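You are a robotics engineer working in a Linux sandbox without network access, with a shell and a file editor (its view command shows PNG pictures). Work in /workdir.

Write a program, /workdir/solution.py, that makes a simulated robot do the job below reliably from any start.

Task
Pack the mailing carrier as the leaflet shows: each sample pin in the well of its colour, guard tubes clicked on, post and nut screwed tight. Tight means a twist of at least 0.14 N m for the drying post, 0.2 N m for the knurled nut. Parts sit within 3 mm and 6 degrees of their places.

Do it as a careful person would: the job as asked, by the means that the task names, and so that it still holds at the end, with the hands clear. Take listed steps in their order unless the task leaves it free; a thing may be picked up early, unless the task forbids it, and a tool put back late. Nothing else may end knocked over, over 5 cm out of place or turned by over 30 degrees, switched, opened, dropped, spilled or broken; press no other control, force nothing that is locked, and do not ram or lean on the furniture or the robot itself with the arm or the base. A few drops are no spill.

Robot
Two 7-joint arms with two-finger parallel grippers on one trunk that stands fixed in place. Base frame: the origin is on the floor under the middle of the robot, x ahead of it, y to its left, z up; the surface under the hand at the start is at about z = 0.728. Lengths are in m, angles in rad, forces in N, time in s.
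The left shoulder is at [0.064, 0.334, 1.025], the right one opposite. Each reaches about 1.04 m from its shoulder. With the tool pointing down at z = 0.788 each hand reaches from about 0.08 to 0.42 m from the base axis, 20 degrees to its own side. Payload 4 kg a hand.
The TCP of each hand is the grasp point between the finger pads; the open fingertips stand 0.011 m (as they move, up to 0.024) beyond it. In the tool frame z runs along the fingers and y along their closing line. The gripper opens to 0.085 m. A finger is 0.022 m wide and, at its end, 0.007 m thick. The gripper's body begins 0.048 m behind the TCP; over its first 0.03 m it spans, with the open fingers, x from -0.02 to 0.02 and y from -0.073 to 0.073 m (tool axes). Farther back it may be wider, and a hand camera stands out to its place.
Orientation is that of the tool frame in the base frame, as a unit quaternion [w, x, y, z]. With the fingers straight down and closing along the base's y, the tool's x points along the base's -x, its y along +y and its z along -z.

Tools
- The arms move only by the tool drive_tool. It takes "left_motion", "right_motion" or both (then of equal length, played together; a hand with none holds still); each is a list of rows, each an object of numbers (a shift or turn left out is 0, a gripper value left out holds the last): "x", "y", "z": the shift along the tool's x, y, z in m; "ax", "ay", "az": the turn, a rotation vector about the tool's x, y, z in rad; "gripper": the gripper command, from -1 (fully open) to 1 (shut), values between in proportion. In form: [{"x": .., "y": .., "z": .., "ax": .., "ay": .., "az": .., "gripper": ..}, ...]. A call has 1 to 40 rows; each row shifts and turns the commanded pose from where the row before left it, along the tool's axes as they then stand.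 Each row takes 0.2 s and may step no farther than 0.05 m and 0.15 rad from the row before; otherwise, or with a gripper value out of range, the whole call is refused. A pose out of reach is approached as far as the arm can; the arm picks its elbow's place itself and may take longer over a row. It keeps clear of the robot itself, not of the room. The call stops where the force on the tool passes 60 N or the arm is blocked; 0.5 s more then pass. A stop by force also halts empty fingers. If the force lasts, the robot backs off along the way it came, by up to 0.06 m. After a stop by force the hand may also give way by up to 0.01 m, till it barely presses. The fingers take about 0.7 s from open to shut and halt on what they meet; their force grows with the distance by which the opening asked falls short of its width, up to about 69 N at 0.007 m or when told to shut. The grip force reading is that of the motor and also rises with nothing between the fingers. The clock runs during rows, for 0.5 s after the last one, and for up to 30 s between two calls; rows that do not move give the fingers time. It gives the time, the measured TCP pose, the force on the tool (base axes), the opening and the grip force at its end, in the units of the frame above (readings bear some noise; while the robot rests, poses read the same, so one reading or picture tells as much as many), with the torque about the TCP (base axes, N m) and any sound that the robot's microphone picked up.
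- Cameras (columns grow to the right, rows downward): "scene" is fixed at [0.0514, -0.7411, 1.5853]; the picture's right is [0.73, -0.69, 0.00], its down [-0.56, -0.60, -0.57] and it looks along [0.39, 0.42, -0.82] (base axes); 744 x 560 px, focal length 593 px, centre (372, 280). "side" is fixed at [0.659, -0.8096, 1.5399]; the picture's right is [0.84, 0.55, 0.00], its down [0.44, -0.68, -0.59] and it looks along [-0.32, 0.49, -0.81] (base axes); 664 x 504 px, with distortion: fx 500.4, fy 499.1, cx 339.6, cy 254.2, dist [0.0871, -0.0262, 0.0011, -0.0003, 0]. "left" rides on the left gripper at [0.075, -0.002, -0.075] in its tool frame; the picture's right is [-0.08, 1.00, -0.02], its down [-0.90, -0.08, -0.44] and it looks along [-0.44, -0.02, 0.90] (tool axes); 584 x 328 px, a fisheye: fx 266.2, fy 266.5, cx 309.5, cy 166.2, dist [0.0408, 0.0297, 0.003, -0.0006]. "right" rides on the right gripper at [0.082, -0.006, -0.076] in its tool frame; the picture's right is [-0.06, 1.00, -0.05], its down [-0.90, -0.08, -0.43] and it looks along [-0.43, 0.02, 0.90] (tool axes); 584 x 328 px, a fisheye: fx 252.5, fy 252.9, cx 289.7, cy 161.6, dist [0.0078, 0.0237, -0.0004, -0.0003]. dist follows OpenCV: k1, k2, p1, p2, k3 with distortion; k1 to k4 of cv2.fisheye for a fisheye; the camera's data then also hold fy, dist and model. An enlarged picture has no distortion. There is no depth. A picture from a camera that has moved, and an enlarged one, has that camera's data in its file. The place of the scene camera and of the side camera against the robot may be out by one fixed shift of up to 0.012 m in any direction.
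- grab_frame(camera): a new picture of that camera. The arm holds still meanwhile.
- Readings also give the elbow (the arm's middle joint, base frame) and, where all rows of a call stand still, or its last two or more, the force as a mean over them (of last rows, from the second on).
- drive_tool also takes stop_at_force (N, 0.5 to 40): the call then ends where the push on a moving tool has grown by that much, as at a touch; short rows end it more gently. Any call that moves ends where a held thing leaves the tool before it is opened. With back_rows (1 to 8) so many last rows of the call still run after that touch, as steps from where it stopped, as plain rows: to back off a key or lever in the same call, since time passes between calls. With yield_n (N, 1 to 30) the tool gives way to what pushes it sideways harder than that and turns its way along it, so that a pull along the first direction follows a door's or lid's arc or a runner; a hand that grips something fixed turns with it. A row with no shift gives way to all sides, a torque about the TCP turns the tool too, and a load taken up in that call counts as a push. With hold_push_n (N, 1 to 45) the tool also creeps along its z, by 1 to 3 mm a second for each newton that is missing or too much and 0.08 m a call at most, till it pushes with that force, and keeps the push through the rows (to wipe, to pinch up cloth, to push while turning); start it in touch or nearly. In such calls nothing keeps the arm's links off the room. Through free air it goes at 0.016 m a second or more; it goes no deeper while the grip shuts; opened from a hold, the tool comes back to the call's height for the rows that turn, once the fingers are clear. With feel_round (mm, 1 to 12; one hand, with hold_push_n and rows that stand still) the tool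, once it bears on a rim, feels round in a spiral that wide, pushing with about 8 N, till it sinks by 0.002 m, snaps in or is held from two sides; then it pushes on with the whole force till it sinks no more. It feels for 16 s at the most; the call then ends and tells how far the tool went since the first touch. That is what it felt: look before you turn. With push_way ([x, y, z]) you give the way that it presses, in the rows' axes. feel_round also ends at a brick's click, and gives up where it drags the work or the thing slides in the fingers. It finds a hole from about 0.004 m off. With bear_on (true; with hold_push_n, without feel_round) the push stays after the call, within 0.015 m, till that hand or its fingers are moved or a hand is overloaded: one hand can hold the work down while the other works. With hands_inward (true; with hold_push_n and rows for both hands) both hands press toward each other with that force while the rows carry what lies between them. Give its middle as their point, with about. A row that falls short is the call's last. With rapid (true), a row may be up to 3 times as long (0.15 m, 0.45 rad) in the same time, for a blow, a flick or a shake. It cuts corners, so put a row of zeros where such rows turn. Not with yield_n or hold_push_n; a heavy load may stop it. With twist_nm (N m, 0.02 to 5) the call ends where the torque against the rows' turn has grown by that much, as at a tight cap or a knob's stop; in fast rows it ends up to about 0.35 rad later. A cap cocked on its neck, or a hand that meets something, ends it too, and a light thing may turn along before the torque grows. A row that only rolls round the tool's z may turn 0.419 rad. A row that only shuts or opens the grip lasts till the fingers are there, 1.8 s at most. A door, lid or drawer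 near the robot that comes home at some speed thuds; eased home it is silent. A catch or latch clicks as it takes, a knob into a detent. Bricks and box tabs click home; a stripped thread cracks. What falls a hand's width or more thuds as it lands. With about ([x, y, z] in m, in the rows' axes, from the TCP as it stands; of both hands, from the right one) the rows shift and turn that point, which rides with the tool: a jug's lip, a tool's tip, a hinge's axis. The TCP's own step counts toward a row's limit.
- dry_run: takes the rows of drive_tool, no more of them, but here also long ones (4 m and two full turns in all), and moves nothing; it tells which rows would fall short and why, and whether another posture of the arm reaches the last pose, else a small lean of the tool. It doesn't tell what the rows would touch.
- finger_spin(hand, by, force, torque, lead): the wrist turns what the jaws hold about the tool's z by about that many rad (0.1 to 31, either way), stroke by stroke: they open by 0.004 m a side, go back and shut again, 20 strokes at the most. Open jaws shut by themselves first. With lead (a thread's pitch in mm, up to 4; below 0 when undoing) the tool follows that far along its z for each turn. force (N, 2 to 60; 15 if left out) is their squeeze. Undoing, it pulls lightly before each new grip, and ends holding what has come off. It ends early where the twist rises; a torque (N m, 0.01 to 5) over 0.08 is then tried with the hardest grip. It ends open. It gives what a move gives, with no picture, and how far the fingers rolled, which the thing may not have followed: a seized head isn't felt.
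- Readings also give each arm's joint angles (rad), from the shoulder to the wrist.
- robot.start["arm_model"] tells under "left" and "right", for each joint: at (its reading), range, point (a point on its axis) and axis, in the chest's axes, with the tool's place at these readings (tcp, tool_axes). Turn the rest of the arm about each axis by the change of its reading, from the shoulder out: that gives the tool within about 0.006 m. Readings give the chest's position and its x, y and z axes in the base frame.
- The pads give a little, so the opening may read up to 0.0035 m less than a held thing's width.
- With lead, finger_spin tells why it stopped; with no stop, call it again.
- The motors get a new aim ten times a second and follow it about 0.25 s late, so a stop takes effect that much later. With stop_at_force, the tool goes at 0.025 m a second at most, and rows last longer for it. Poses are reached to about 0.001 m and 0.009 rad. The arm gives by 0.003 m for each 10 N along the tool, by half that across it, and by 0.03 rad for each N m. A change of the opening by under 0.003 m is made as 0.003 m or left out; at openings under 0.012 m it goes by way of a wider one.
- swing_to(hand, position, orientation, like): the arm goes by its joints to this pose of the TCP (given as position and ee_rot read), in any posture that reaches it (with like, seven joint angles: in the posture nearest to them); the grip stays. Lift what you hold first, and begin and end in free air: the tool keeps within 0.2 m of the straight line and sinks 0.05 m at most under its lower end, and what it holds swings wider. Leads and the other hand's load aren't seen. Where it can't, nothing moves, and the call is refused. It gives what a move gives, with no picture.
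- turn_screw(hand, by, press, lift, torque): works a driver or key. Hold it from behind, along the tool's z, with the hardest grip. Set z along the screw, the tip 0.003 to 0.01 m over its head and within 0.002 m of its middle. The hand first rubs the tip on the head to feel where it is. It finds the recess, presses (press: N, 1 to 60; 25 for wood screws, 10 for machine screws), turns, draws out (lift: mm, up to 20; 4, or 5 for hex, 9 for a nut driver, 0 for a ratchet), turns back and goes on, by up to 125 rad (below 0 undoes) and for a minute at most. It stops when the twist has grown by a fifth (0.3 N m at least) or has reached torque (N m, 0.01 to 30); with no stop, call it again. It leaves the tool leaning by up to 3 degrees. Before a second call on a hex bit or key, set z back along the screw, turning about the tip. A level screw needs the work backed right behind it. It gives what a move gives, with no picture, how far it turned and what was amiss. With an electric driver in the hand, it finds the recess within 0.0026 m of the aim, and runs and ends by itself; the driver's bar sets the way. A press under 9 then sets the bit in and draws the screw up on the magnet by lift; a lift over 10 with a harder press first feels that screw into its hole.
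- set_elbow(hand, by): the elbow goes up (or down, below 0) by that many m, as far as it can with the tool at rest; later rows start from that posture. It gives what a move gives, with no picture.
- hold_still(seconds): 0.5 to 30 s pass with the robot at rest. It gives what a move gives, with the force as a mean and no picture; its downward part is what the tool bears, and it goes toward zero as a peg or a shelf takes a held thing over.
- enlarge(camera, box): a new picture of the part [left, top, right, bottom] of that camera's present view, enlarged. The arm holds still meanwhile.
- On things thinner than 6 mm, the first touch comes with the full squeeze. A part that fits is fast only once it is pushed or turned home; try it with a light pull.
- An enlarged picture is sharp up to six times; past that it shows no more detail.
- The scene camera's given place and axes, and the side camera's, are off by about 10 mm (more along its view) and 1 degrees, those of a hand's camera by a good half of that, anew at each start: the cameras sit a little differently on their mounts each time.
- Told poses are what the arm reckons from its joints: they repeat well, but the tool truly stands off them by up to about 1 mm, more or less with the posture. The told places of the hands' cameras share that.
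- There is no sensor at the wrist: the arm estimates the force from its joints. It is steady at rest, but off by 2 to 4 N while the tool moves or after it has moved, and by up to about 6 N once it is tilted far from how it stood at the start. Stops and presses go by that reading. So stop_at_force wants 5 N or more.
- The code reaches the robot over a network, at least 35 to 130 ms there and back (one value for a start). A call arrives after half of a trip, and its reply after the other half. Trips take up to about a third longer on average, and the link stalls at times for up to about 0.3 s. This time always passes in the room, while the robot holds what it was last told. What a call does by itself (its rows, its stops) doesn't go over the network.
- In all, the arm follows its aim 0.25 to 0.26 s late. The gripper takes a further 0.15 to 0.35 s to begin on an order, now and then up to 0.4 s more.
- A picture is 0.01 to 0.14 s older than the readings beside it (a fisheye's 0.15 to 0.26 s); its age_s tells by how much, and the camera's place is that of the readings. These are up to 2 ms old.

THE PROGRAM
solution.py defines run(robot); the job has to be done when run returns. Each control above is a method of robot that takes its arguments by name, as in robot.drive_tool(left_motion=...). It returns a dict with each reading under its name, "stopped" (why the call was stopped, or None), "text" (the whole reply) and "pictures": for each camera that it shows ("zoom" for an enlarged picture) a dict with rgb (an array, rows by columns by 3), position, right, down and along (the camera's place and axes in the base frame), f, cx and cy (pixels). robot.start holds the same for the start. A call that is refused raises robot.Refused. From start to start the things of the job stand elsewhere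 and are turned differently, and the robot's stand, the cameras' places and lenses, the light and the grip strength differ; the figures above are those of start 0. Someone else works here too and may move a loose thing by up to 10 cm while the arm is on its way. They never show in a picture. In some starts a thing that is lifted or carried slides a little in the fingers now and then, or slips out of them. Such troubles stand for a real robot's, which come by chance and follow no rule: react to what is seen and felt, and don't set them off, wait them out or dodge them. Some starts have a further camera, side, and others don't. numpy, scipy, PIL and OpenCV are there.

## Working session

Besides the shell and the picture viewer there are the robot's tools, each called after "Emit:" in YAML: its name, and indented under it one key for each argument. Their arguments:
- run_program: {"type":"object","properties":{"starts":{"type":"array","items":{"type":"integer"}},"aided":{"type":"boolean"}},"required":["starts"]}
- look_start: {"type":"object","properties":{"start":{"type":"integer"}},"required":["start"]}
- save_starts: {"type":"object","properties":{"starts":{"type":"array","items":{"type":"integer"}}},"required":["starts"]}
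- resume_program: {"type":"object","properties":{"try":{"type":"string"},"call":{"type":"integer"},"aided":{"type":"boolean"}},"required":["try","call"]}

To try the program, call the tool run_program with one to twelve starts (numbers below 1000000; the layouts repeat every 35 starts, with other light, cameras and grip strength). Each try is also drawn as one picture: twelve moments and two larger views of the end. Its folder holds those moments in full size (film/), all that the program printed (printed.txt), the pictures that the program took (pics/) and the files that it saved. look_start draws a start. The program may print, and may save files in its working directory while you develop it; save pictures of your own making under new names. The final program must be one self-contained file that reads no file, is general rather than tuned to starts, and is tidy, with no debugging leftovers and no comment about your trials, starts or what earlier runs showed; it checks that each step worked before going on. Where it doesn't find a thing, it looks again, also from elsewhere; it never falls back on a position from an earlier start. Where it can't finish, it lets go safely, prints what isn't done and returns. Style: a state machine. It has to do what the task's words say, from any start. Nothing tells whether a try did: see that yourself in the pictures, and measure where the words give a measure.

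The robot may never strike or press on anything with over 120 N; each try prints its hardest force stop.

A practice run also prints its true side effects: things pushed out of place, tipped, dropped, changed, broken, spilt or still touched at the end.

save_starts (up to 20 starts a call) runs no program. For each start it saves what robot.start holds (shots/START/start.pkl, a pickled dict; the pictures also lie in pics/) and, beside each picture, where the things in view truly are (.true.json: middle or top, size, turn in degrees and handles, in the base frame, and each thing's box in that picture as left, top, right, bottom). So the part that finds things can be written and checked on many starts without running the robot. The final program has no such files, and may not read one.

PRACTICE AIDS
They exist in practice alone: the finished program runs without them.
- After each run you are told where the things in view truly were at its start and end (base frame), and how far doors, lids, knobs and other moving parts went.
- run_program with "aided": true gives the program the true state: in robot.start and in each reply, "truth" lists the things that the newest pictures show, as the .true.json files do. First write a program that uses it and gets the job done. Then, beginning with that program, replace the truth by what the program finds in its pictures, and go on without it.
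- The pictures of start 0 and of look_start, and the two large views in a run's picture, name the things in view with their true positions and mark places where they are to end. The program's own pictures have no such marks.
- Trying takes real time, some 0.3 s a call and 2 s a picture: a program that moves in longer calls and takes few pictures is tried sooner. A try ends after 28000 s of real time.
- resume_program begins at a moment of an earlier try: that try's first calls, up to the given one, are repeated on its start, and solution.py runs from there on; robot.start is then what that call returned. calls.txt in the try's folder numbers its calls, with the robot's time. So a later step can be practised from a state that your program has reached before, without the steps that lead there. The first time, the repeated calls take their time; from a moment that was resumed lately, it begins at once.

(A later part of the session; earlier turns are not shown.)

```bash
cd /workdir && ls && wc -l src/*.py hooks.py && cat build.sh
```

```text
build.sh
circ.py
dev.py
edit.py
exp.py
hooks.py
lib0.py
log.py
meas.py
mkscenes.py
montage.py
pics
plantest.py
refine.py
runs
scanstat.py
scantest.py
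scr.py
shots
showfits.py
solution.py
src
start0
tmp
truth.py
  126 src/10_head.py
  142 src/20_shapes.py
  152 src/30_vision.py
  127 src/40_search.py
   70 src/45_stereo.py
  208 src/50_arm.py
  161 src/60_cell.py
   42 src/70_calib.py
  148 src/75_survey.py
  216 src/80_plan.py
  419 src/90_machine.py
  107 hooks.py
 1918 total
#!/bin/bash
# build.sh final | dev | exp  [run call]   (run call: embed that saved state, for resume_program)
cd /workdir
case $1 in final) cat src/*.py;; dev) cat src/*.py hooks.py;; exp) cat src/*.py hooks.py exp.py;; esac > solution.py
[ -n "$2" ] && python3 -c "
import base64,zlib;print('RESUME = ($3,',base64.b64encode(zlib.compress(open('runs/$2/state_$3.pkl','rb').read())),')')" >> solution.py
python3 -c "import solution" && (python3 -m pyflakes solution.py 2>/dev/null | head)
```

```bash
cd /workdir && cat src/10_head.py src/20_shapes.py src/50_arm.py
```

```text
"""Packs the mailing carrier: pins, guard tubes, drying post, cover, washer and nut.

Every part is a solid of revolution, so one edge fitter measures them all: on the table, in the
fingers and on the carrier. The hand cameras are calibrated on the carrier's base, which also gives
the size of the kit and the height of the table. Everything else in the way is mapped by stereo.
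The state machine that does the job is the class Packer at the end of this file.
"""
import itertools
from dataclasses import dataclass, replace
from functools import cached_property

import cv2
import numpy as np
from scipy.optimize import least_squares
from scipy.spatial import cKDTree
from scipy.spatial.transform import Rotation

MM = 1e-3
DEG = np.pi / 180
UP = np.array([0.0, 0.0, 1.0])
ROUGH_TABLE_HEIGHT = 0.73
LEAFLET_HEIGHT = 0.27
WIDE_OPEN = 0.085
HOVER = 0.07


class Setback(Exception):
    """A step did not work; the state machine decides what to do about it."""


# ---------------------------------------------------------------------------------------------
# Geometry
# ---------------------------------------------------------------------------------------------

def length(v):
    return np.linalg.norm(v, axis=-1)


def unit(v):
    return v / np.maximum(length(v), 1e-12)[..., None]


def flat(v):
    return v * [1.0, 1.0, 0.0]


def near_any(point, places, distance):
    return any(length(flat(point - place)) < distance for place in places)


def heading(azimuth):
    return np.stack([np.cos(azimuth), np.sin(azimuth), np.zeros_like(azimuth)], axis=-1)


def azimuth_of(v):
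    return np.arctan2(v[..., 1], v[..., 0])


def around(count):
    return np.arange(count) * 2 * np.pi / count


def wrapped(angle):
    return (angle + np.pi) % (2 * np.pi) - np.pi


def angle_between(a, b):
    return np.arctan2(length(np.cross(a, b)), a @ b)


def on_level(eye, points, level):
    """Where the lines from eye through the points cross the level plane of that height."""
    return eye + (points - eye) * (level - eye[..., 2:]) / (points - eye)[..., 2:]


def turn(rotation_vector):
    return cv2.Rodrigues(np.asarray(rotation_vector, float))[0]


def turn_vector(matrix):
    return Rotation.from_matrix(matrix).as_rotvec()


def turn_onto(a, b):
    """The smallest rotation that takes the direction a to the direction b."""
    axis = np.cross(a, b)
    if length(axis) < 1e-9:
        axis = np.cross(a, [0.6, 0.8, 0.1])
    return turn(unit(axis) * angle_between(a, b))


@dataclass(frozen=True, eq=False)
class Pose:
    p: np.ndarray
    R: np.ndarray

    @property
    def axis(self):
        return self.R[:, 2]

    def outward(self, points):
        return points @ self.R.T + self.p

    def inward(self, points):
        return (points - self.p) @ self.R

    def __matmul__(self, other):
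        return Pose(self.outward(other.p), self.R @ other.R)

    def inverse(self):
        return Pose(-self.p @ self.R, self.R.T)

    def shifted(self, by):
        return Pose(self.p + by, self.R)

    def turned(self, matrix, about):
        return Pose(about + matrix @ (self.p - about), matrix @ self.R)

    def rolled(self, angle):
        return Pose(self.p, self.R @ turn(UP * angle))

    def toward(self, other, share):
        return Pose(self.p + share * (other.p - self.p),
                    self.R @ turn(share * turn_vector(self.R.T @ other.R)))


# ---------------------------------------------------------------------------------------------
# Shapes of the parts and of the hand
# ---------------------------------------------------------------------------------------------

class Lathe:
    """A solid of revolution about z, from (radius, height) corners that run bottom to top."""

    def __init__(self, outside, bore=(), at=(0, 0, 0), scale=MM):
        self.outside = np.array(outside, float) * scale
        self.bore = np.array(bore, float).reshape(-1, 2) * scale
        self.at = np.array(at, float) * scale
        self.radius = self.outside[:, 0].max()

    def scaled(self, scale):
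        return Lathe(self.outside, self.bore, self.at, scale)

    def contains(self, points):
        x, y, z = np.moveaxis(points - self.at, -1, 0)
        r = np.hypot(x, y)
        inside = (r < self.radius) & (z > self.outside[0, 1]) & (z < self.outside[-1, 1])
        r, z = r[inside], z[inside]
        solid = r < np.interp(z, self.outside[:, 1], self.outside[:, 0]) - 0.03 * MM
        if len(self.bore):
            solid &= r > np.interp(z, self.bore[:, 1], self.bore[:, 0]) + 0.03 * MM
        inside[inside] = solid
        return inside

    def edges(self, eye):
        """Points and tangents of the corner circles, and of the flanks as seen from eye."""
        points, tangents = [], []
        for r, z in np.vstack([self.outside, self.bore]):
            if r > 2 * MM:
                angles = around(int(18 * np.sqrt(r / MM)))
                points.append(r * heading(angles) + z * UP)
                tangents.append(heading(angles + np.pi / 2))
        to_eye = flat(eye - self.at)
        for (r, low), (upper_r, high) in itertools.pairwise(self.outside):
            if r == upper_r and r < length(to_eye) and high - low > 2 * MM:
                heights = np.arange(low + 0.5 * MM, high, 0.8 * MM)
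                for side in (-1, 1):
                    foot = r * heading(azimuth_of(to_eye) + side * np.arccos(r / length(to_eye)))
                    points.append(foot + heights[:, None] * UP)
                    tangents.append(np.tile(UP, (len(heights), 1)))
        return np.vstack(points) + self.at, np.vstack(tangents)

    def skin(self):
        """Points all over the outside, a few millimetres apart."""
        step = 3 * MM if self.radius < 20 * MM else 6 * MM
        corners = np.vstack([self.outside, [0.0, self.outside[-1, 1]]])
        rings = [ring for a, b in itertools.pairwise(corners)
                 for ring in np.linspace(a, b, int(length(b - a) / step) + 1, endpoint=False)]
        return np.vstack([r * heading(around(int(6.3 * r / step) + 1)) + z * UP
                          for r, z in rings]) + self.at


class Shape:
    """A part: lathes with parallel axes. Its origin is the middle of its foot."""

    SIGHT_STEPS = np.geomspace(0.4 * MM, 110 * MM, 26)

    def __init__(self, *lathes):
        self.lathes = lathes
        self.radius = max(lathe.radius for lathe in lathes)
        self.height = max(lathe.outside[-1, 1] + lathe.at[2] for lathe in lathes)
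        self.middle = UP * self.height / 2
        self.reach = np.hypot(self.radius, self.height / 2)

    def scaled(self, scale):
        return Shape(*(lathe.scaled(scale) for lathe in self.lathes))

    def joined(self, other, at):
        return Shape(*self.lathes, *(Lathe(lathe.outside, lathe.bore, lathe.at + at, 1.0)
                                     for lathe in other.lathes))

    @cached_property
    def skin(self):
        return np.vstack([lathe.skin() for lathe in self.lathes])

    def hides(self, points, eye):
        sight = points[:, None] + unit(eye - points)[:, None] * self.SIGHT_STEPS[:, None]
        return np.any([lathe.contains(sight) for lathe in self.lathes], axis=(0, 2))

    def edges(self, pose, eye):
        """The edges that show from eye when the shape stands at pose."""
        eye = pose.inward(eye)
        points, tangents = map(np.vstack, zip(*(lathe.edges(eye) for lathe in self.lathes)))
        shown = ~self.hides(points, eye)
        return pose.outward(points[shown]), tangents[shown] @ pose.R.T

    def resting(self, R, spot):
        """The pose with that turn whose middle is over spot and whose lowest point is level with it."""
        return Pose(spot - flat(R @ self.middle) - UP * (self.skin @ R[2]).min(), R)


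WELL_CIRCLE, WELL_FLOOR, WELL_TOP = 45.0, 19.7, 29.5

SHAPES = {
    "base": Shape(
        Lathe([(69.95, 1.1), (69.95, 14.7), (60.9, 14.7), (60.9, 18.2), (59.5, WELL_FLOOR),
               (3.7, WELL_FLOOR), (3.7, 31.1), (2.8, 32.5)]),
        *(Lathe([(12.62, WELL_FLOOR), (12.62, WELL_TOP)],
                bore=[(7.74, WELL_FLOOR), (7.74, 28.5), (8.86, WELL_TOP)],
                at=WELL_CIRCLE * heading(angle)) for angle in around(6))),
    "pin": Shape(Lathe([(6.6, 0), (7.55, 1), (7.55, 9.85), (11.25, 9.85), (11.25, 19.7), (7.97, 19.7),
                        (7.97, 25.4), (6.85, 26.5), (1.5, 26.5), (1.5, 32), (0.56, 32), (0.56, 45)])),
    "tube": Shape(Lathe([(11.2, 0), (11.2, 28.2), (11.2, 32.55), (10.23, 33.5)])),
    "post": Shape(Lathe([(12.14, 0), (12.14, 15.1), (12.14, 51.1), (12.14, 70.4), (3.7, 70.4),
                         (3.7, 107.7), (2.8, 108.9)])),
    "cover": Shape(Lathe([(64.7, 0), (64.7, 77.4), (17.8, 77.4), (17.8, 93)], bore=[(4.4, 77.4), (4.4, 93)])),
    "washer": Shape(Lathe([(13.03, 0), (13.03, 8.35)],
                          bore=[(5.15, 0), (4.16, 0.8), (4.16, 7.55), (5.15, 8.35)])),
    "nut": Shape(Lathe([(9, 0), (9, 4.5), (13.9, 4.5), (13.9, 17.5)], bore=[(4.15, 0), (4.15, 17.5)])),
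}


def fingertip(opening):
    """How far the fingertips stand beyond the TCP; the fingers swing on links."""
    return np.sqrt(0.05715 ** 2 - (opening / 2 - 0.0055) ** 2) - 0.033


def hand_boxes(opening, camera):
    """Boxes (low corner, high corner) in the tool frame that enclose the hand. Pads come first."""
    half, tip = opening / 2 / MM, fingertip(opening) / MM
    finger = [((-11, 0, -38), (11, 7.5, 0)), ((-8, 7.5, -42), (8, 14, -6.5)),
              ((-15, 0, -62), (15, 33, -40)), ((-19, 0, -82), (19, 42, -58))]
    one = np.array(finger) + [0, half, tip]
    both = np.stack([one, np.sort(one * [1, -1, 1], axis=1)], axis=1).reshape(-1, 2, 3)
    body = [((-20, -72, -105), (20, 72, -48)), ((-39, -39, -170), (39, 39, -103)),
            ((-47, -47, -360), (47, 47, -170)), ((-58, -20, -125), (-32, 20, -85)),
            ((38, -48, -172), (88, 48, -138)), camera / MM + [(-22, -19, -40), (22, 19, 5)]]
    return np.vstack([both, body]) * MM


def box_gaps(points, boxes):
    """For each box, the distance to the nearest of the points."""
    if not len(points):
        return np.full(len(boxes), np.inf)
    points, boxes = points.astype(np.float32).T[None], boxes.astype(np.float32)[..., None]
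    beyond = np.maximum(np.maximum(boxes[:, 0] - points, points - boxes[:, 1]), 0)
    return np.sqrt((beyond * beyond).sum(axis=1).min(axis=1))


# ---------------------------------------------------------------------------------------------
# The arms
# ---------------------------------------------------------------------------------------------

class Chain:
    """An arm reduced to shoulder, elbow and wrist: close enough to plan postures with."""

    LOW = np.array([-2.6, -0.6, -3.0, 0.36, -1.9, -1.9, -2.8])
    HIGH = np.array([2.6, 2.05, 3.0, 2.35, 1.9, 1.9, 2.8])

    def __init__(self, model, chest):
        link, points, axes = Pose(np.array(chest), np.eye(3)), [], []
        for angle, point, axis in zip(model["at"], np.array(model["point"]), np.array(model["axis"])):
            points.append(link.outward(point))
            axes.append(link.R @ unit(axis))
            link = link.turned(turn(-angle * axes[-1]), points[-1])
        stretched = link @ Pose(np.array(model["tcp"]), np.array(model["tool_axes"]).T)
        self.axes = np.round(axes)
        self.signs = self.axes.sum(axis=1)
        self.shoulder = flat(points[0]) + UP * points[1][2]
        self.links = np.diff([points[1][2], points[3][2], points[5][2], stretched.p[2]])
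        self.stretched = Rotation.from_matrix(stretched.R).as_matrix()

    def forward(self, joints):
        p, R = self.shoulder, np.eye(3)
        for index, (angle, axis) in enumerate(zip(joints, self.axes)):
            R = R @ turn(angle * axis)
            if index % 2:
                p = p + R[:, 2] * self.links[index // 2]
        return Pose(p, R @ self.stretched)

    def posture(self, tool):
        """Elbow-up joint angles for the pose, with room left to the joints' ends, or None."""
        upper, fore, hand = self.links
        wrist = tool.p - hand * tool.axis - self.shoulder
        span = length(wrist)
        bend = (span ** 2 - upper ** 2 - fore ** 2) / (2 * upper * fore)
        if abs(bend) > 1:
            return None
        swing, elbow = azimuth_of(wrist), np.arccos(bend)
        lean = np.arccos(wrist[2] / span) - np.arctan2(fore * np.sin(elbow), upper + fore * bend)
        rest = (turn(UP * swing) @ turn([0, lean + elbow, 0])).T @ tool.R @ self.stretched.T
        for side in (1, -1):
            joints = self.signs * [swing, lean, 0, elbow, azimuth_of(side * rest[:, 2]),
                                   side * np.arccos(np.clip(rest[2, 2], -1, 1)),
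                                   np.arctan2(side * rest[2, 1], -side * rest[2, 0])]
            locked = abs(joints[5]) < 0.35 and abs(joints[4]) > 0.9
            if not locked and (joints > self.LOW).all() and (joints < self.HIGH).all():
                return joints
        return None

    def strain(self, *tools):
        """How awkward the poses are for the arm; infinite when one is out of reach."""
        worst = 0.0
        for tool in tools:
            joints = self.posture(tool)
            if joints is None:
                return np.inf
            share = (2 * joints - self.LOW - self.HIGH) / (self.HIGH - self.LOW)
            worst = max(worst, float((share ** 6).sum()))
        return worst


class Arm:
    """One arm with its gripper and camera."""

    def __init__(self, robot, side):
        self.robot, self.side = robot, side
        self.chain = Chain(robot.start["arm_model"][side], robot.start["chest position"])
        self.lens = robot.start["pictures"][side]
        self.aim = self.load = self.in_hand = None
        self.pressing = False
        self.note(robot.start)
        self.mounts = [self.tool.inverse() @ camera_pose(self.lens)]
        self.told_mount = self.mounts[0]
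        self.correction = Pose(np.zeros(3), np.eye(3))

    @property
    def mount(self):
        """Where the camera truly sits in the tool frame."""
        return self.told_mount @ self.correction

    def boxes(self, opening=None):
        return hand_boxes(self.opening if opening is None else opening, self.mount.p)

    def note(self, reply):
        """Takes in a reply's readings. The commanded pose is not told, so it is tracked from them."""
        position, quaternion, joints, force, moment, self.opening, self.squeeze = (
            np.array(reply[f"{self.side}_{name}"]) for name in
            ("position", "ee_rot", "joint angles", "force", "moment", "opening", "finger_force"))
        self.reply, self.joints, self.force, self.moment = reply, joints, force, moment
        self.tool = Pose(position, Rotation.from_quat(np.roll(quaternion, -1)).as_matrix())
        on_track = (self.aim is not None and length(self.aim.p - position) < 1.8 * MM
                    and length(turn_vector(self.aim.R.T @ self.tool.R)) < 0.014)
        self.aim = self.aim.toward(self.tool, 0.35) if on_track else self.tool
        self.settled = False
        return reply

    def heard(self, *sounds):
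        return any(sound in line for line in self.reply["text"].splitlines() if "heard" in line for sound in sounds)

    def settle(self):
        if not self.settled:
            self.note(self.command("hold_still", seconds=0.5))
            self.settled = True

    def command(self, name, **arguments):
        try:
            return getattr(self.robot, name)(**arguments)
        except self.robot.Refused as refusal:
            raise Setback(f"{name} was refused: {refusal}") from refusal

    def drive(self, rows, **options):
        """Plays the rows. Returns whether they all ran."""
        for first in range(0, len(rows), 40):
            chunk = rows[first:first + 40]
            reply = self.command("drive_tool", **{f"{self.side}_motion": chunk}, **options)
            for row in chunk:
                self.aim = self.aim @ Pose(np.array([row.get(k, 0.0) for k in ("x", "y", "z")]),
                                           turn([row.get(k, 0.0) for k in ("ax", "ay", "az")]))
            self.note(reply)
            if reply["stopped"] or "out of reach" in reply["text"]:
                return False
        return True

    def rows_through(self, poses, step, turn_step=0.14):
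        """Evenly paced rows along the line from the commanded pose through the poses."""
        poses = [self.aim, *poses]
        marks = np.cumsum([0] + [max(length(b.p - a.p) / step, length(turn_vector(a.R.T @ b.R)) / turn_step,
                                     1e-6) for a, b in itertools.pairwise(poses)])
        places = np.interp(np.linspace(0, marks[-1], int(np.ceil(marks[-1])) + 1), marks, range(len(poses)))
        stops = [poses[i].toward(poses[i + 1], place - i)
                 for place, i in zip(places, np.minimum(places.astype(int), len(poses) - 2))]
        steps = (a.inverse() @ b for a, b in itertools.pairwise(stops))
        return [dict(zip(("x", "y", "z", "ax", "ay", "az"), map(float, [*s.p, *turn_vector(s.R)])))
                for s in steps]

    def move(self, *poses, step=0.03, **options):
        return self.drive(self.rows_through(poses, step), **options)

    def rise(self, height, step=0.03):
        return self.move(self.aim.shifted(UP * height), step=step)

    @staticmethod
    def roll_rows(angle, step):
        count = int(np.ceil(abs(angle) / step))
        return [{"az": float(angle / count)} for _ in range(count)]

    def press(self, push, rows=()):
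        """Presses straight down with that force, plays the rows and reads the load at rest."""
        self.pressing = True
        self.drive([{}] * 4 + list(rows) + [{}] * 2, hold_push_n=push, push_way=(-self.tool.R[2]).tolist())

    def ease_off(self):
        """Takes the push off; else the hand would lunge once the fingers open."""
        if self.pressing:
            self.press(4)
            self.pressing = False

    def swing(self, pose, joints):
        quaternion = np.roll(Rotation.from_matrix(pose.R).as_quat(), 1)
        reply = self.command("swing_to", hand=self.side, position=pose.p.tolist(),
                             orientation=quaternion.tolist(), like=joints.tolist())
        self.aim = pose
        return not self.note(reply)["stopped"]

    @staticmethod
    def grip_row(opening):
        return {"gripper": float(np.clip(1 - 2 * opening / WIDE_OPEN, -1, 1))}

    def grip(self, opening):
        self.drive([self.grip_row(opening)])

    def look(self, point, radius):
        """An enlarged picture of the ball around point, or None if the camera does not see it."""
        self.settle()
        ray = (self.tool @ self.mount).inward(point)
        aside = np.tan(np.arcsin(min(radius / length(ray), 0.8))) * heading(around(12))
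        rim = lens_pixels(self.lens, (aside + UP) @ turn_onto(UP, unit(ray)).T)
        size = np.array(self.lens["rgb"].shape[1::-1])
        low, high = np.clip(rim.min(axis=0), 0, size), np.clip(rim.max(axis=0), 0, size)
        if angle_between(ray, UP) > 58 * DEG or (high - low).min() < 0.4 * np.ptp(rim, axis=0).min():
            return None
        half = np.maximum((high - low) / 2, size[0] / 12)
        middle = np.clip((low + high) / 2, half, size - half)
        box = [int(round(edge)) for edge in (*(middle - half), *(middle + half))]
        data = self.command("enlarge", camera=self.side, box=box)["pictures"]["zoom"]
        self.mounts.append(self.tool.inverse() @ camera_pose(data))
        self.told_mount = self.told_mount.toward(self.mounts[-1], 1 / len(self.mounts))
        return self.posed(data, self.opening)

    def posed(self, data, opening):
        told = camera_pose(data)
        return Picture(data, told @ self.correction, told @ self.told_mount.inverse(),
                       self.boxes(opening)[:9])

    def viewpoint(self, point, azimuth, tilt, distance, aside=0.0):
        """The tool pose that shows point clear of the fingers, aside rad off the picture's middle."""
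        R = tool_turn(azimuth + azimuth_of(point - self.chain.shoulder), tilt)
        return Pose(point - R @ self.mount.outward(turn([0.18, aside, 0]) @ UP * distance), R)


def tool_turn(azimuth, tilt):
    """Fingers down with the camera toward azimuth; a positive tilt raises the camera's side."""
    x = heading(azimuth)
    return np.column_stack([x, np.cross(x, UP), -UP]) @ turn([0, tilt, 0])
```

```bash
cd /workdir && cat src/90_machine.py
```

```text
# ---------------------------------------------------------------------------------------------
# The state machine
# ---------------------------------------------------------------------------------------------

class Packer:
    """Each state is a method that does its piece, checks it and returns the next state.

    find_base > calibrate > choose (> search, inspect) > approach > take > carry > align > insert
    (> click, screw) > check > choose ... > finish. A part that has to be turned over on its way goes
    from carry to set_down and is chosen again. Any Setback leads to recover.
    """

    PATIENCE = 8

    def __init__(self, robot):
        self.cell = Cell(robot)
        self.steps = leaflet_steps(1.0)
        self.survey = self.planner = self.plan = self.agenda = self.uncovered = None
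        self.inspected, self.undone = [], []
        self.setbacks = self.not_found = 0

    def run(self):
        state = self.find_base
        while state:
            try:
                state = state()
            except Setback as setback:
                print(f"{state.__name__}: {setback}")
                self.setbacks += 1
                state = self.recover if self.setbacks < self.PATIENCE else self.give_up
        print("not done: " + ", ".join(step.kind for step in self.undone) if self.undone
              else "the carrier is packed")

    @property
    def arm(self):
        return self.plan.grip.arm

    # Getting to know the table

    def find_base(self):
        cell = self.cell
        between = flat(np.mean([arm.chain.shoulder for arm in cell.arms], axis=0)) + [0.52, 0, cell.table]
        for offset in ((0, 0, 0), (0, -0.24, 0), (0, 0.24, 0), (-0.2, 0.12, 0), (-0.2, -0.12, 0), (0.12, 0, 0)):
            arm = cell.look_down(between + offset, 0.45)
            picture = arm and arm.look(between + offset, 0.23)
            pose = picture and spot_carrier(picture, SHAPES["base"], between + offset, 0.18,
                                            np.arange(-0.05, 0.06, 0.01))
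            if pose:
                cell.carrier = Part("base", SHAPES["base"], pose)
                cell.clutter = cell.unknown_ground()
                return self.calibrate
        raise Setback("the carrier base was not found")

    def calibrate(self):
        cell = self.cell
        shape, guess, middle = cell.carrier.shape, cell.carrier.pose, cell.carrier.middle
        sightings, hues = {arm: [] for arm in cell.arms}, {arm: [] for arm in cell.arms}
        for arm in sorted(cell.arms, key=lambda arm: length(arm.tool.p - middle)):
            poses = cell.viewpoints(arm, middle, (-25, -5, 15, 35), (0.23, 0.3, 0.4), (-0.3, 0.3))
            for pose in telling_views(arm, middle, poses, 7):
                cell.travel(arm, pose)
                picture = arm.look(middle, 0.085)
                found = picture and spot_carrier(picture, shape, guess.p, 0.04, np.arange(-0.03, 0.035, 0.01))
                if found:
                    sixths = np.round(azimuth_of((found.R.T @ guess.R)[:, 0]) / (60 * DEG))
                    found = found.rolled(sixths * 60 * DEG)
                    sightings[arm].append((camera_pose(picture.data), picture.camera.inverse() @ found))
                    hues[arm].append(well_hues(picture, shape, found))
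            if len(sightings[arm]) < 4:
                raise Setback("the base could not be measured from enough sides")
        corrections, pose, scale = solve_mounts(list(sightings.values()), guess)
        for arm, correction in zip(cell.arms, corrections):
            arm.correction = correction
        shapes = {kind: shape.scaled(scale) for kind, shape in SHAPES.items()}
        cell.carrier, cell.table = Part("base", shapes["base"], pose), pose.p[2]
        self.steps, self.uncovered = leaflet_steps(scale), shapes["base"]
        self.planner = Planner(cell, scale)
        self.survey = Survey(cell, shapes, {arm: middle_hue(seen) for arm, seen in hues.items()}, self.steps)
        return self.find_leaflet

    def find_leaflet(self):
        behind = self.cell.carrier.pose.p + [0.1, 0, 0]
        arm = self.cell.look_down(behind, 0.55)
        if arm:
            self.survey.map_from(arm, behind, 0.33)
        return self.choose

    def find_carrier(self):
        """Finds the carrier again when it has been moved; the colours of its wells tell its turn."""
        carrier = self.cell.carrier
        arm = self.cell.look_down(carrier.pose.p, 0.36 + 0.02 * self.setbacks, self.arm)
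        picture = arm and arm.look(carrier.middle, 0.17)
        pose = picture and spot_carrier(picture, self.uncovered, carrier.pose.p, 0.13, [0.0], sixths=6)
        if not pose:
            raise Setback("the carrier was not found again")
        level = Pose(flat(pose.p) + UP * self.cell.table, turn(UP * azimuth_of(pose.R[:, 0])))
        carrier.support, carrier.pose = 1.0, min(map(level.rolled, around(6)), key=lambda pose: np.nansum(
            hue_gap(well_hues(picture, self.survey.shapes["base"], pose), self.survey.hues[arm])))
        return self.recover

    def search(self):
        if self.agenda is None:
            self.agenda = self.survey.agenda()
        if self.agenda:
            self.survey.visit(self.agenda.pop(0))
        else:
            self.not_found = self.survey.missing()
            self.setbacks += 3
        return self.choose

    def inspect(self):
        """Looks again at the ground where the hand is about to go."""
        places = [self.plan.part.middle] if self.plan.step else [self.plan.goal.p, self.plan.part.middle]
        for place in places:
            if not near_any(place, self.inspected, 0.03):
                self.survey.inspect(place, self.arm)
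                self.inspected.append(place)
                return self.choose
        return self.approach

    # Fetching a part

    def due(self, part):
        """The step that the part can serve now; of several, the one farthest from the robot."""
        steps = [step for step in self.steps if step.kind == self.steps[0].kind and step.sort == part.sort]
        return max(steps, key=lambda step: self.seat(step)[0], default=None)

    def seat(self, step):
        return self.cell.carrier.pose.outward(step.seat)

    def choose(self):
        if not self.steps:
            return self.finish
        if self.survey.missing() > self.not_found:
            return self.search
        cell, plans = self.cell, []
        self.agenda, self.not_found = None, self.survey.missing()
        parts = [part for part in cell.parts if part.support and self.due(part)]
        for part in sorted(parts, key=lambda part: (not part.upright, not near_any(part.middle, self.inspected, 0.03),
                                                    length(part.middle - cell.carrier.middle))):
            plans.append(self.planner.plan(part, self.due(part), cell.arms))
            if plans[-1] and plans[-1].cost < (0.5 if part.upright else 1.6) * DETOUR:
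                break
        if not any(plans):
            self.survey.fallen.add(self.steps[0].kind)
            self.not_found = 0
            for part in parts:
                self.survey.inspect(part.middle, None)
            raise Setback(f"there is no {self.steps[0].kind} that can be taken")
        self.plan = cheapest(plans)
        return self.inspect

    def approach(self):
        arm, part, grip = self.arm, self.plan.part, self.plan.grip
        self.cell.travel(arm, grip.tool.shifted(UP * HOVER), grip.opening)
        found = self.survey.examine(arm, arm.look(part.middle, part.shape.reach + 0.012), part)
        if not found:
            part.support = 0.0
            raise Setback(f"the {part.kind} is not where it was")
        part.pose, part.well = found.pose, found.well
        plan = self.due(part) and self.planner.plan(part, self.due(part), [arm])
        if not plan:
            raise Setback(f"the {part.kind} cannot be taken as planned")
        self.plan = plan
        return self.take

    def take(self):
        arm, part, grip = self.arm, self.plan.part, self.plan.grip
        self.cell.travel(arm, grip.tool.shifted(UP * HOVER), grip.opening)
        arm.move(grip.tool.shifted(UP * 0.03), step=0.015)
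        fit = fit_resting(arm.look(part.middle, part.shape.reach + 0.008), part.shape, part.pose)
        shift = fit.pose.outward(part.shape.middle) - part.middle
        if fit.support < 0.5 or length(shift) > 4 * MM:
            raise Setback(f"the {part.kind} has shifted")
        part.pose, goal = fit.pose, grip.tool.shifted(shift)
        arm.move(goal.shifted(UP * 0.025), goal, step=0.005, stop_at_force=7)
        if length(arm.tool.p - goal.p) > 3 * MM:
            raise Setback("the fingers met something")
        arm.load, arm.in_hand = part, arm.tool.inverse() @ part.pose
        arm.grip(grip.width - HANDLING[part.kind].squeeze * MM)
        if not self.holding():
            raise Setback(f"the {part.kind} is not between the fingers")
        ground = flat(part.middle) + UP * part.skin[:, 2].min()
        if abs(ground[2] - self.cell.table) < 3 * MM and not near_any(ground, self.planner.free_places, 0.02):
            self.planner.free_places.append(ground)
        return self.screw if self.on_thread() else self.carry

    def holding(self):
        short = (self.plan.grip.width - self.arm.opening) / MM
        return -1.5 < short < HANDLING[self.plan.part.kind].squeeze - 0.7

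    def measure_load(self):
        """Sees how the part sits in the fingers; it may have slid or swung between them."""
        arm, part = self.arm, self.arm.load
        part.pose = arm.tool @ arm.in_hand
        picture = arm.look(part.middle, part.shape.reach + 0.008)
        if not picture or not self.holding():
            raise Setback(f"the {part.kind} has left the fingers")
        expected, tool = picture.tool @ arm.in_hand, picture.tool
        guesses = (expected.turned(turn(tool.R[:, 1] * swing * DEG), tool.p).shifted(-UP * slide * MM)
                   for swing in (0, 8, -8, 16, -16) for slide in (0, 3, -3, 6, 9))
        fit = best_fit(picture, part.shape, guesses, [4 * MM, 1 * MM, 4 * MM, 0.01, 0.2, 0.01], 0.7, axes=tool.R)
        if fit.support < 0.45:
            raise Setback(f"the {part.kind} does not show in the fingers")
        arm.in_hand, part.pose = tool.inverse() @ fit.pose, fit.pose

    def measure_carrier(self):
        """Measures the base and what stands on it. They show through the cover, too."""
        arm, carrier, shape = self.arm, self.cell.carrier, self.uncovered
        picture = arm.look(carrier.pose.outward(shape.middle), shape.reach)
        screens = [arm.load] if arm.load and arm.load.kind != "cover" else []
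        guesses = (carrier.pose.rolled(-angle * DEG) for angle in range(0, 28, 4))
        fit = best_fit(picture, shape, guesses, [5 * MM, 5 * MM, 2 * MM, 1e-5, 1e-5, 0.1],
                       carrier.support - 0.06, screens=screens)
        if fit.support < 0.4:
            carrier.support = 0.0
            raise Setback("the carrier is not where it was")
        carrier.pose, carrier.support = fit.pose, fit.support

    def carry(self):
        arm, part = self.arm, self.plan.part
        if not arm.rise(0.04, step=0.012) and arm.reply["stopped"]:
            raise Setback(arm.reply["stopped"])
        self.measure_load()
        held = replace(self.plan.grip, tool=arm.tool)
        self.plan = self.planner.plan(part, self.due(part), [arm], held) or self.plan
        step = self.plan.step
        self.cell.travel(arm, self.plan.goal.shifted(UP * (self.planner.clear_height(step) if step else 0.03)))
        return self.align if step else self.set_down

    def tool_for(self, foot):
        """The tool pose at which the held part stands upright on foot."""
        held = self.arm.tool @ self.arm.in_hand
        return self.arm.tool.turned(turn_onto(held.axis, UP), held.p).shifted(foot - held.p)

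    def let_go(self, then=()):
        arm = self.arm
        arm.ease_off()
        arm.load.pose, arm.load = arm.tool @ arm.in_hand, None
        arm.drive([arm.grip_row(self.plan.grip.opening), *then])

    def set_down(self):
        arm, part = self.arm, self.plan.part
        self.measure_load()
        place = min(self.planner.free_places, key=lambda place: length(place - part.middle))
        goal = self.tool_for(place) if part.upright else arm.tool.shifted(UP * (place[2] - part.skin[:, 2].min()))
        arm.move(goal.shifted(UP * 0.005), step=0.008)
        arm.move(goal.shifted(-UP * 0.5 * MM), step=0.0015, stop_at_force=6)
        self.let_go()
        arm.rise(0.05, step=0.012)
        return self.choose

    # Fitting a part

    def align(self):
        arm, entry = self.arm, HANDLING[self.plan.part.kind].entry * self.planner.mm
        for height in (entry + 0.008, entry + 0.002):
            self.measure_load()
            self.measure_carrier()
            goal = self.tool_for(self.seat(self.plan.step))
            arm.move(goal.shifted(UP * max((arm.aim.p - goal.p)[2], height)), goal.shifted(UP * height), step=0.008)
        return self.insert

    def height(self):
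        """How far the part is over its seat."""
        return (self.plan.part.pose.p - self.seat(self.plan.step))[2]

    def insert(self):
        arm, part, rule = self.arm, self.plan.part, HANDLING[self.plan.part.kind]
        for force in (7, 9, 12):
            goal = self.tool_for(self.seat(self.plan.step))
            arm.move(goal.shifted(UP * self.height()), goal.shifted(-UP * MM),
                     step=0.004 if part.kind == "cover" else 0.002, stop_at_force=force)
            self.measure_load()
            self.measure_carrier()
            DEBUG('inserted', part.kind, (part.pose.p - self.seat(self.plan.step)) / MM)
            if self.height() < rule.entered * self.planner.mm:
                return {"tube": self.click, "post": self.screw, "nut": self.screw}.get(part.kind, self.check)
        raise Setback(f"the {part.kind} does not go onto its seat")

    def click(self):
        for push in (14, 22, 30, 38, 45):
            if push == 30:
                self.arm.grip(0.0)
            self.arm.press(push)
            if self.arm.heard("snap", "click"):
                break
        return self.check

    def on_thread(self):
        part, step = self.plan.part, self.plan.step
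        return (step and part.kind in LEAST_TWIST and near_any(part.pose.p, [self.seat(step)], 3 * MM)
                and self.height() < HANDLING[part.kind].entered * self.planner.mm)

    def free_roll(self, way):
        """How far the hand can roll about its axis that way round, 1 being the way that tightens."""
        arm, obstacles = self.arm, self.cell.obstacles(self.plan.part)
        boxes, limit = arm.boxes(self.plan.grip.opening)[4:], max(1.8 - way * arm.joints[6], 0.0)
        return next((angle for angle in np.arange(0, limit, 0.1) if self.cell.gaps(
            arm.aim.rolled(way * (angle + 0.1)), boxes, obstacles)[0].min() < 3 * MM), limit)

    def measure_fitted(self, heights):
        """Measures the part where it is on the carrier, starting from those heights over its seat."""
        part = self.plan.part
        self.measure_carrier()
        guesses = [Pose(self.seat(self.plan.step) + UP * height, np.eye(3)) for height in heights]
        picture = self.arm.look(guesses[0].outward(part.shape.middle), part.shape.reach + 0.008)
        fit = best_fit(picture, part.shape, guesses, [0.5 * MM, 0.5 * MM, 4 * MM, 0.03, 0.03, 0.01], 0.75,
                       screens=[self.cell.carrier])
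        if fit.support < 0.45:
            raise Setback(f"the {part.kind} does not show on its seat")
        part.pose = fit.pose
        DEBUG('fitted', part.kind, (fit.pose.p - self.seat(self.plan.step)) / MM, angle_between(fit.pose.axis, UP) / DEG, fit.support, 'carrier', self.cell.carrier.pose.p / MM, azimuth_of(self.cell.carrier.pose.R[:, 0]) / DEG, self.cell.carrier.support)

    def take_again(self):
        """Lets go of the part on its thread, winds the wrist back and takes it anew, right on its axis."""
        arm, part, grip, rule = self.arm, self.plan.part, self.plan.grip, HANDLING[self.plan.part.kind]
        height = self.height()
        self.let_go(then=arm.roll_rows(-self.free_roll(-1), 0.3))
        self.measure_fitted(height + np.array([0, -2, 2]) * MM)
        over = self.height() + rule.lowest_pad * self.planner.mm + fingertip(grip.width)
        goal = Pose(self.seat(self.plan.step) + UP * over, tool_turn(azimuth_of(arm.tool.R[:, 0]), 0.0))
        arm.move(goal, step=0.004)
        arm.load, arm.in_hand = part, arm.tool.inverse() @ part.pose
        arm.grip(grip.width - rule.squeeze * MM)
        if not self.holding():
            raise Setback(f"the {part.kind} is not between the fingers")

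    def screw(self):
        """Runs the part down its thread, stroke by stroke, until it is about to bear."""
        arm, turned, lowest = self.arm, 0.0, self.height()
        self.idle_twists = [arm.moment[2]]
        while self.height() > 0.6 * MM:
            yaw = self.cell.carrier.pose.R[:, 0]
            angle = min(self.free_roll(1), (self.height() - 0.3 * MM) / THREAD_PITCH * 2 * np.pi)
            arm.drive([{"z": 1.2 * MM}, *arm.roll_rows(angle, 0.3)])
            self.idle_twists.append(arm.moment[2])
            self.take_again()
            if angle_between(yaw, self.cell.carrier.pose.R[:, 0]) > 5 * DEG and self.height() < 2 * MM:
                break
            turned += max(angle, 0.5)
            if self.height() < lowest - 0.4 * MM:
                turned, lowest = 0.0, self.height()
            if turned > 4 * np.pi:
                raise Setback(f"the {self.plan.part.kind} does not run down its thread")
        return self.tighten

    def tighten(self):
        """Twists on with the carrier pressed to the table, until the twist drags the carrier round."""
        arm, carrier, least = self.arm, self.cell.carrier, LEAST_TWIST[self.plan.part.kind]
        push, twists = 25, []
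        while len(twists) < 50:
            if self.free_roll(1) < 0.3:
                self.take_again()
            if not arm.pressing:
                arm.grip(0.0)
            yaw = carrier.pose.R[:, 0]
            arm.press(push, arm.roll_rows(0.3, 0.06))
            twists.append(arm.moment[2] - np.mean(self.idle_twists))
            self.measure_carrier()
            dragged = angle_between(yaw, carrier.pose.R[:, 0])
            DEBUG('twist', twists[-1], 'dragged', dragged / DEG, 'z', arm.tool.p[2] / MM, carrier.support)
            if dragged > 4 * DEG:
                if twists[-1] > least + 0.1 or push == 40:
                    return self.check
                push = 40
        raise Setback(f"the {self.plan.part.kind} does not get tight")

    def check(self):
        step, part, carrier = self.plan.step, self.plan.part, self.cell.carrier
        self.let_go()
        self.arm.rise(0.05, step=0.012)
        self.measure_fitted([0, 3 * MM])
        if length(part.pose.p - self.seat(step)) > 2.2 * MM or angle_between(part.pose.axis, UP) > 4 * DEG:
            raise Setback(f"the {part.kind} is not home on its seat")
        carrier.shape = carrier.shape.joined(part.shape, step.seat)
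        if part.kind in ("pin", "tube", "post"):
            self.uncovered = carrier.shape
        self.cell.parts.remove(part)
        self.steps.remove(step)
        self.setbacks, self.inspected = 0, []
        return self.choose

    # Setbacks and the end

    def recover(self):
        """Finds out whether the part is still held, and gets the hand into free air."""
        self.inspected = []
        if self.plan is None:
            return self.choose if self.survey or not self.steps else self.find_base
        arm, part = self.arm, self.plan.part
        arm.ease_off()
        if arm.load and self.on_thread():
            self.let_go()
        elif arm.load and not self.holding():
            self.let_go()
            part.pose, part.support = part.shape.resting(part.pose.R, flat(part.middle) + UP * self.cell.table), 0.0
            self.survey.fallen.add(part.kind)
        if arm.tool.p[2] < self.cell.table + 0.19:
            arm.rise(0.04, step=0.012)
        if not self.cell.carrier.support:
            return self.find_carrier
        return self.carry if arm.load else self.choose

    def give_up(self):
        """Drops the steps that are left, so that recover puts down what is held and the arms withdraw."""
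        if not self.steps:
            return None
        self.undone, self.steps[:] = list(self.steps), []
        self.setbacks = self.PATIENCE - 3
        return self.recover

    def finish(self):
        for arm in self.cell.arms:
            self.cell.park(arm)


def run(robot):
    Packer(robot).run()
```

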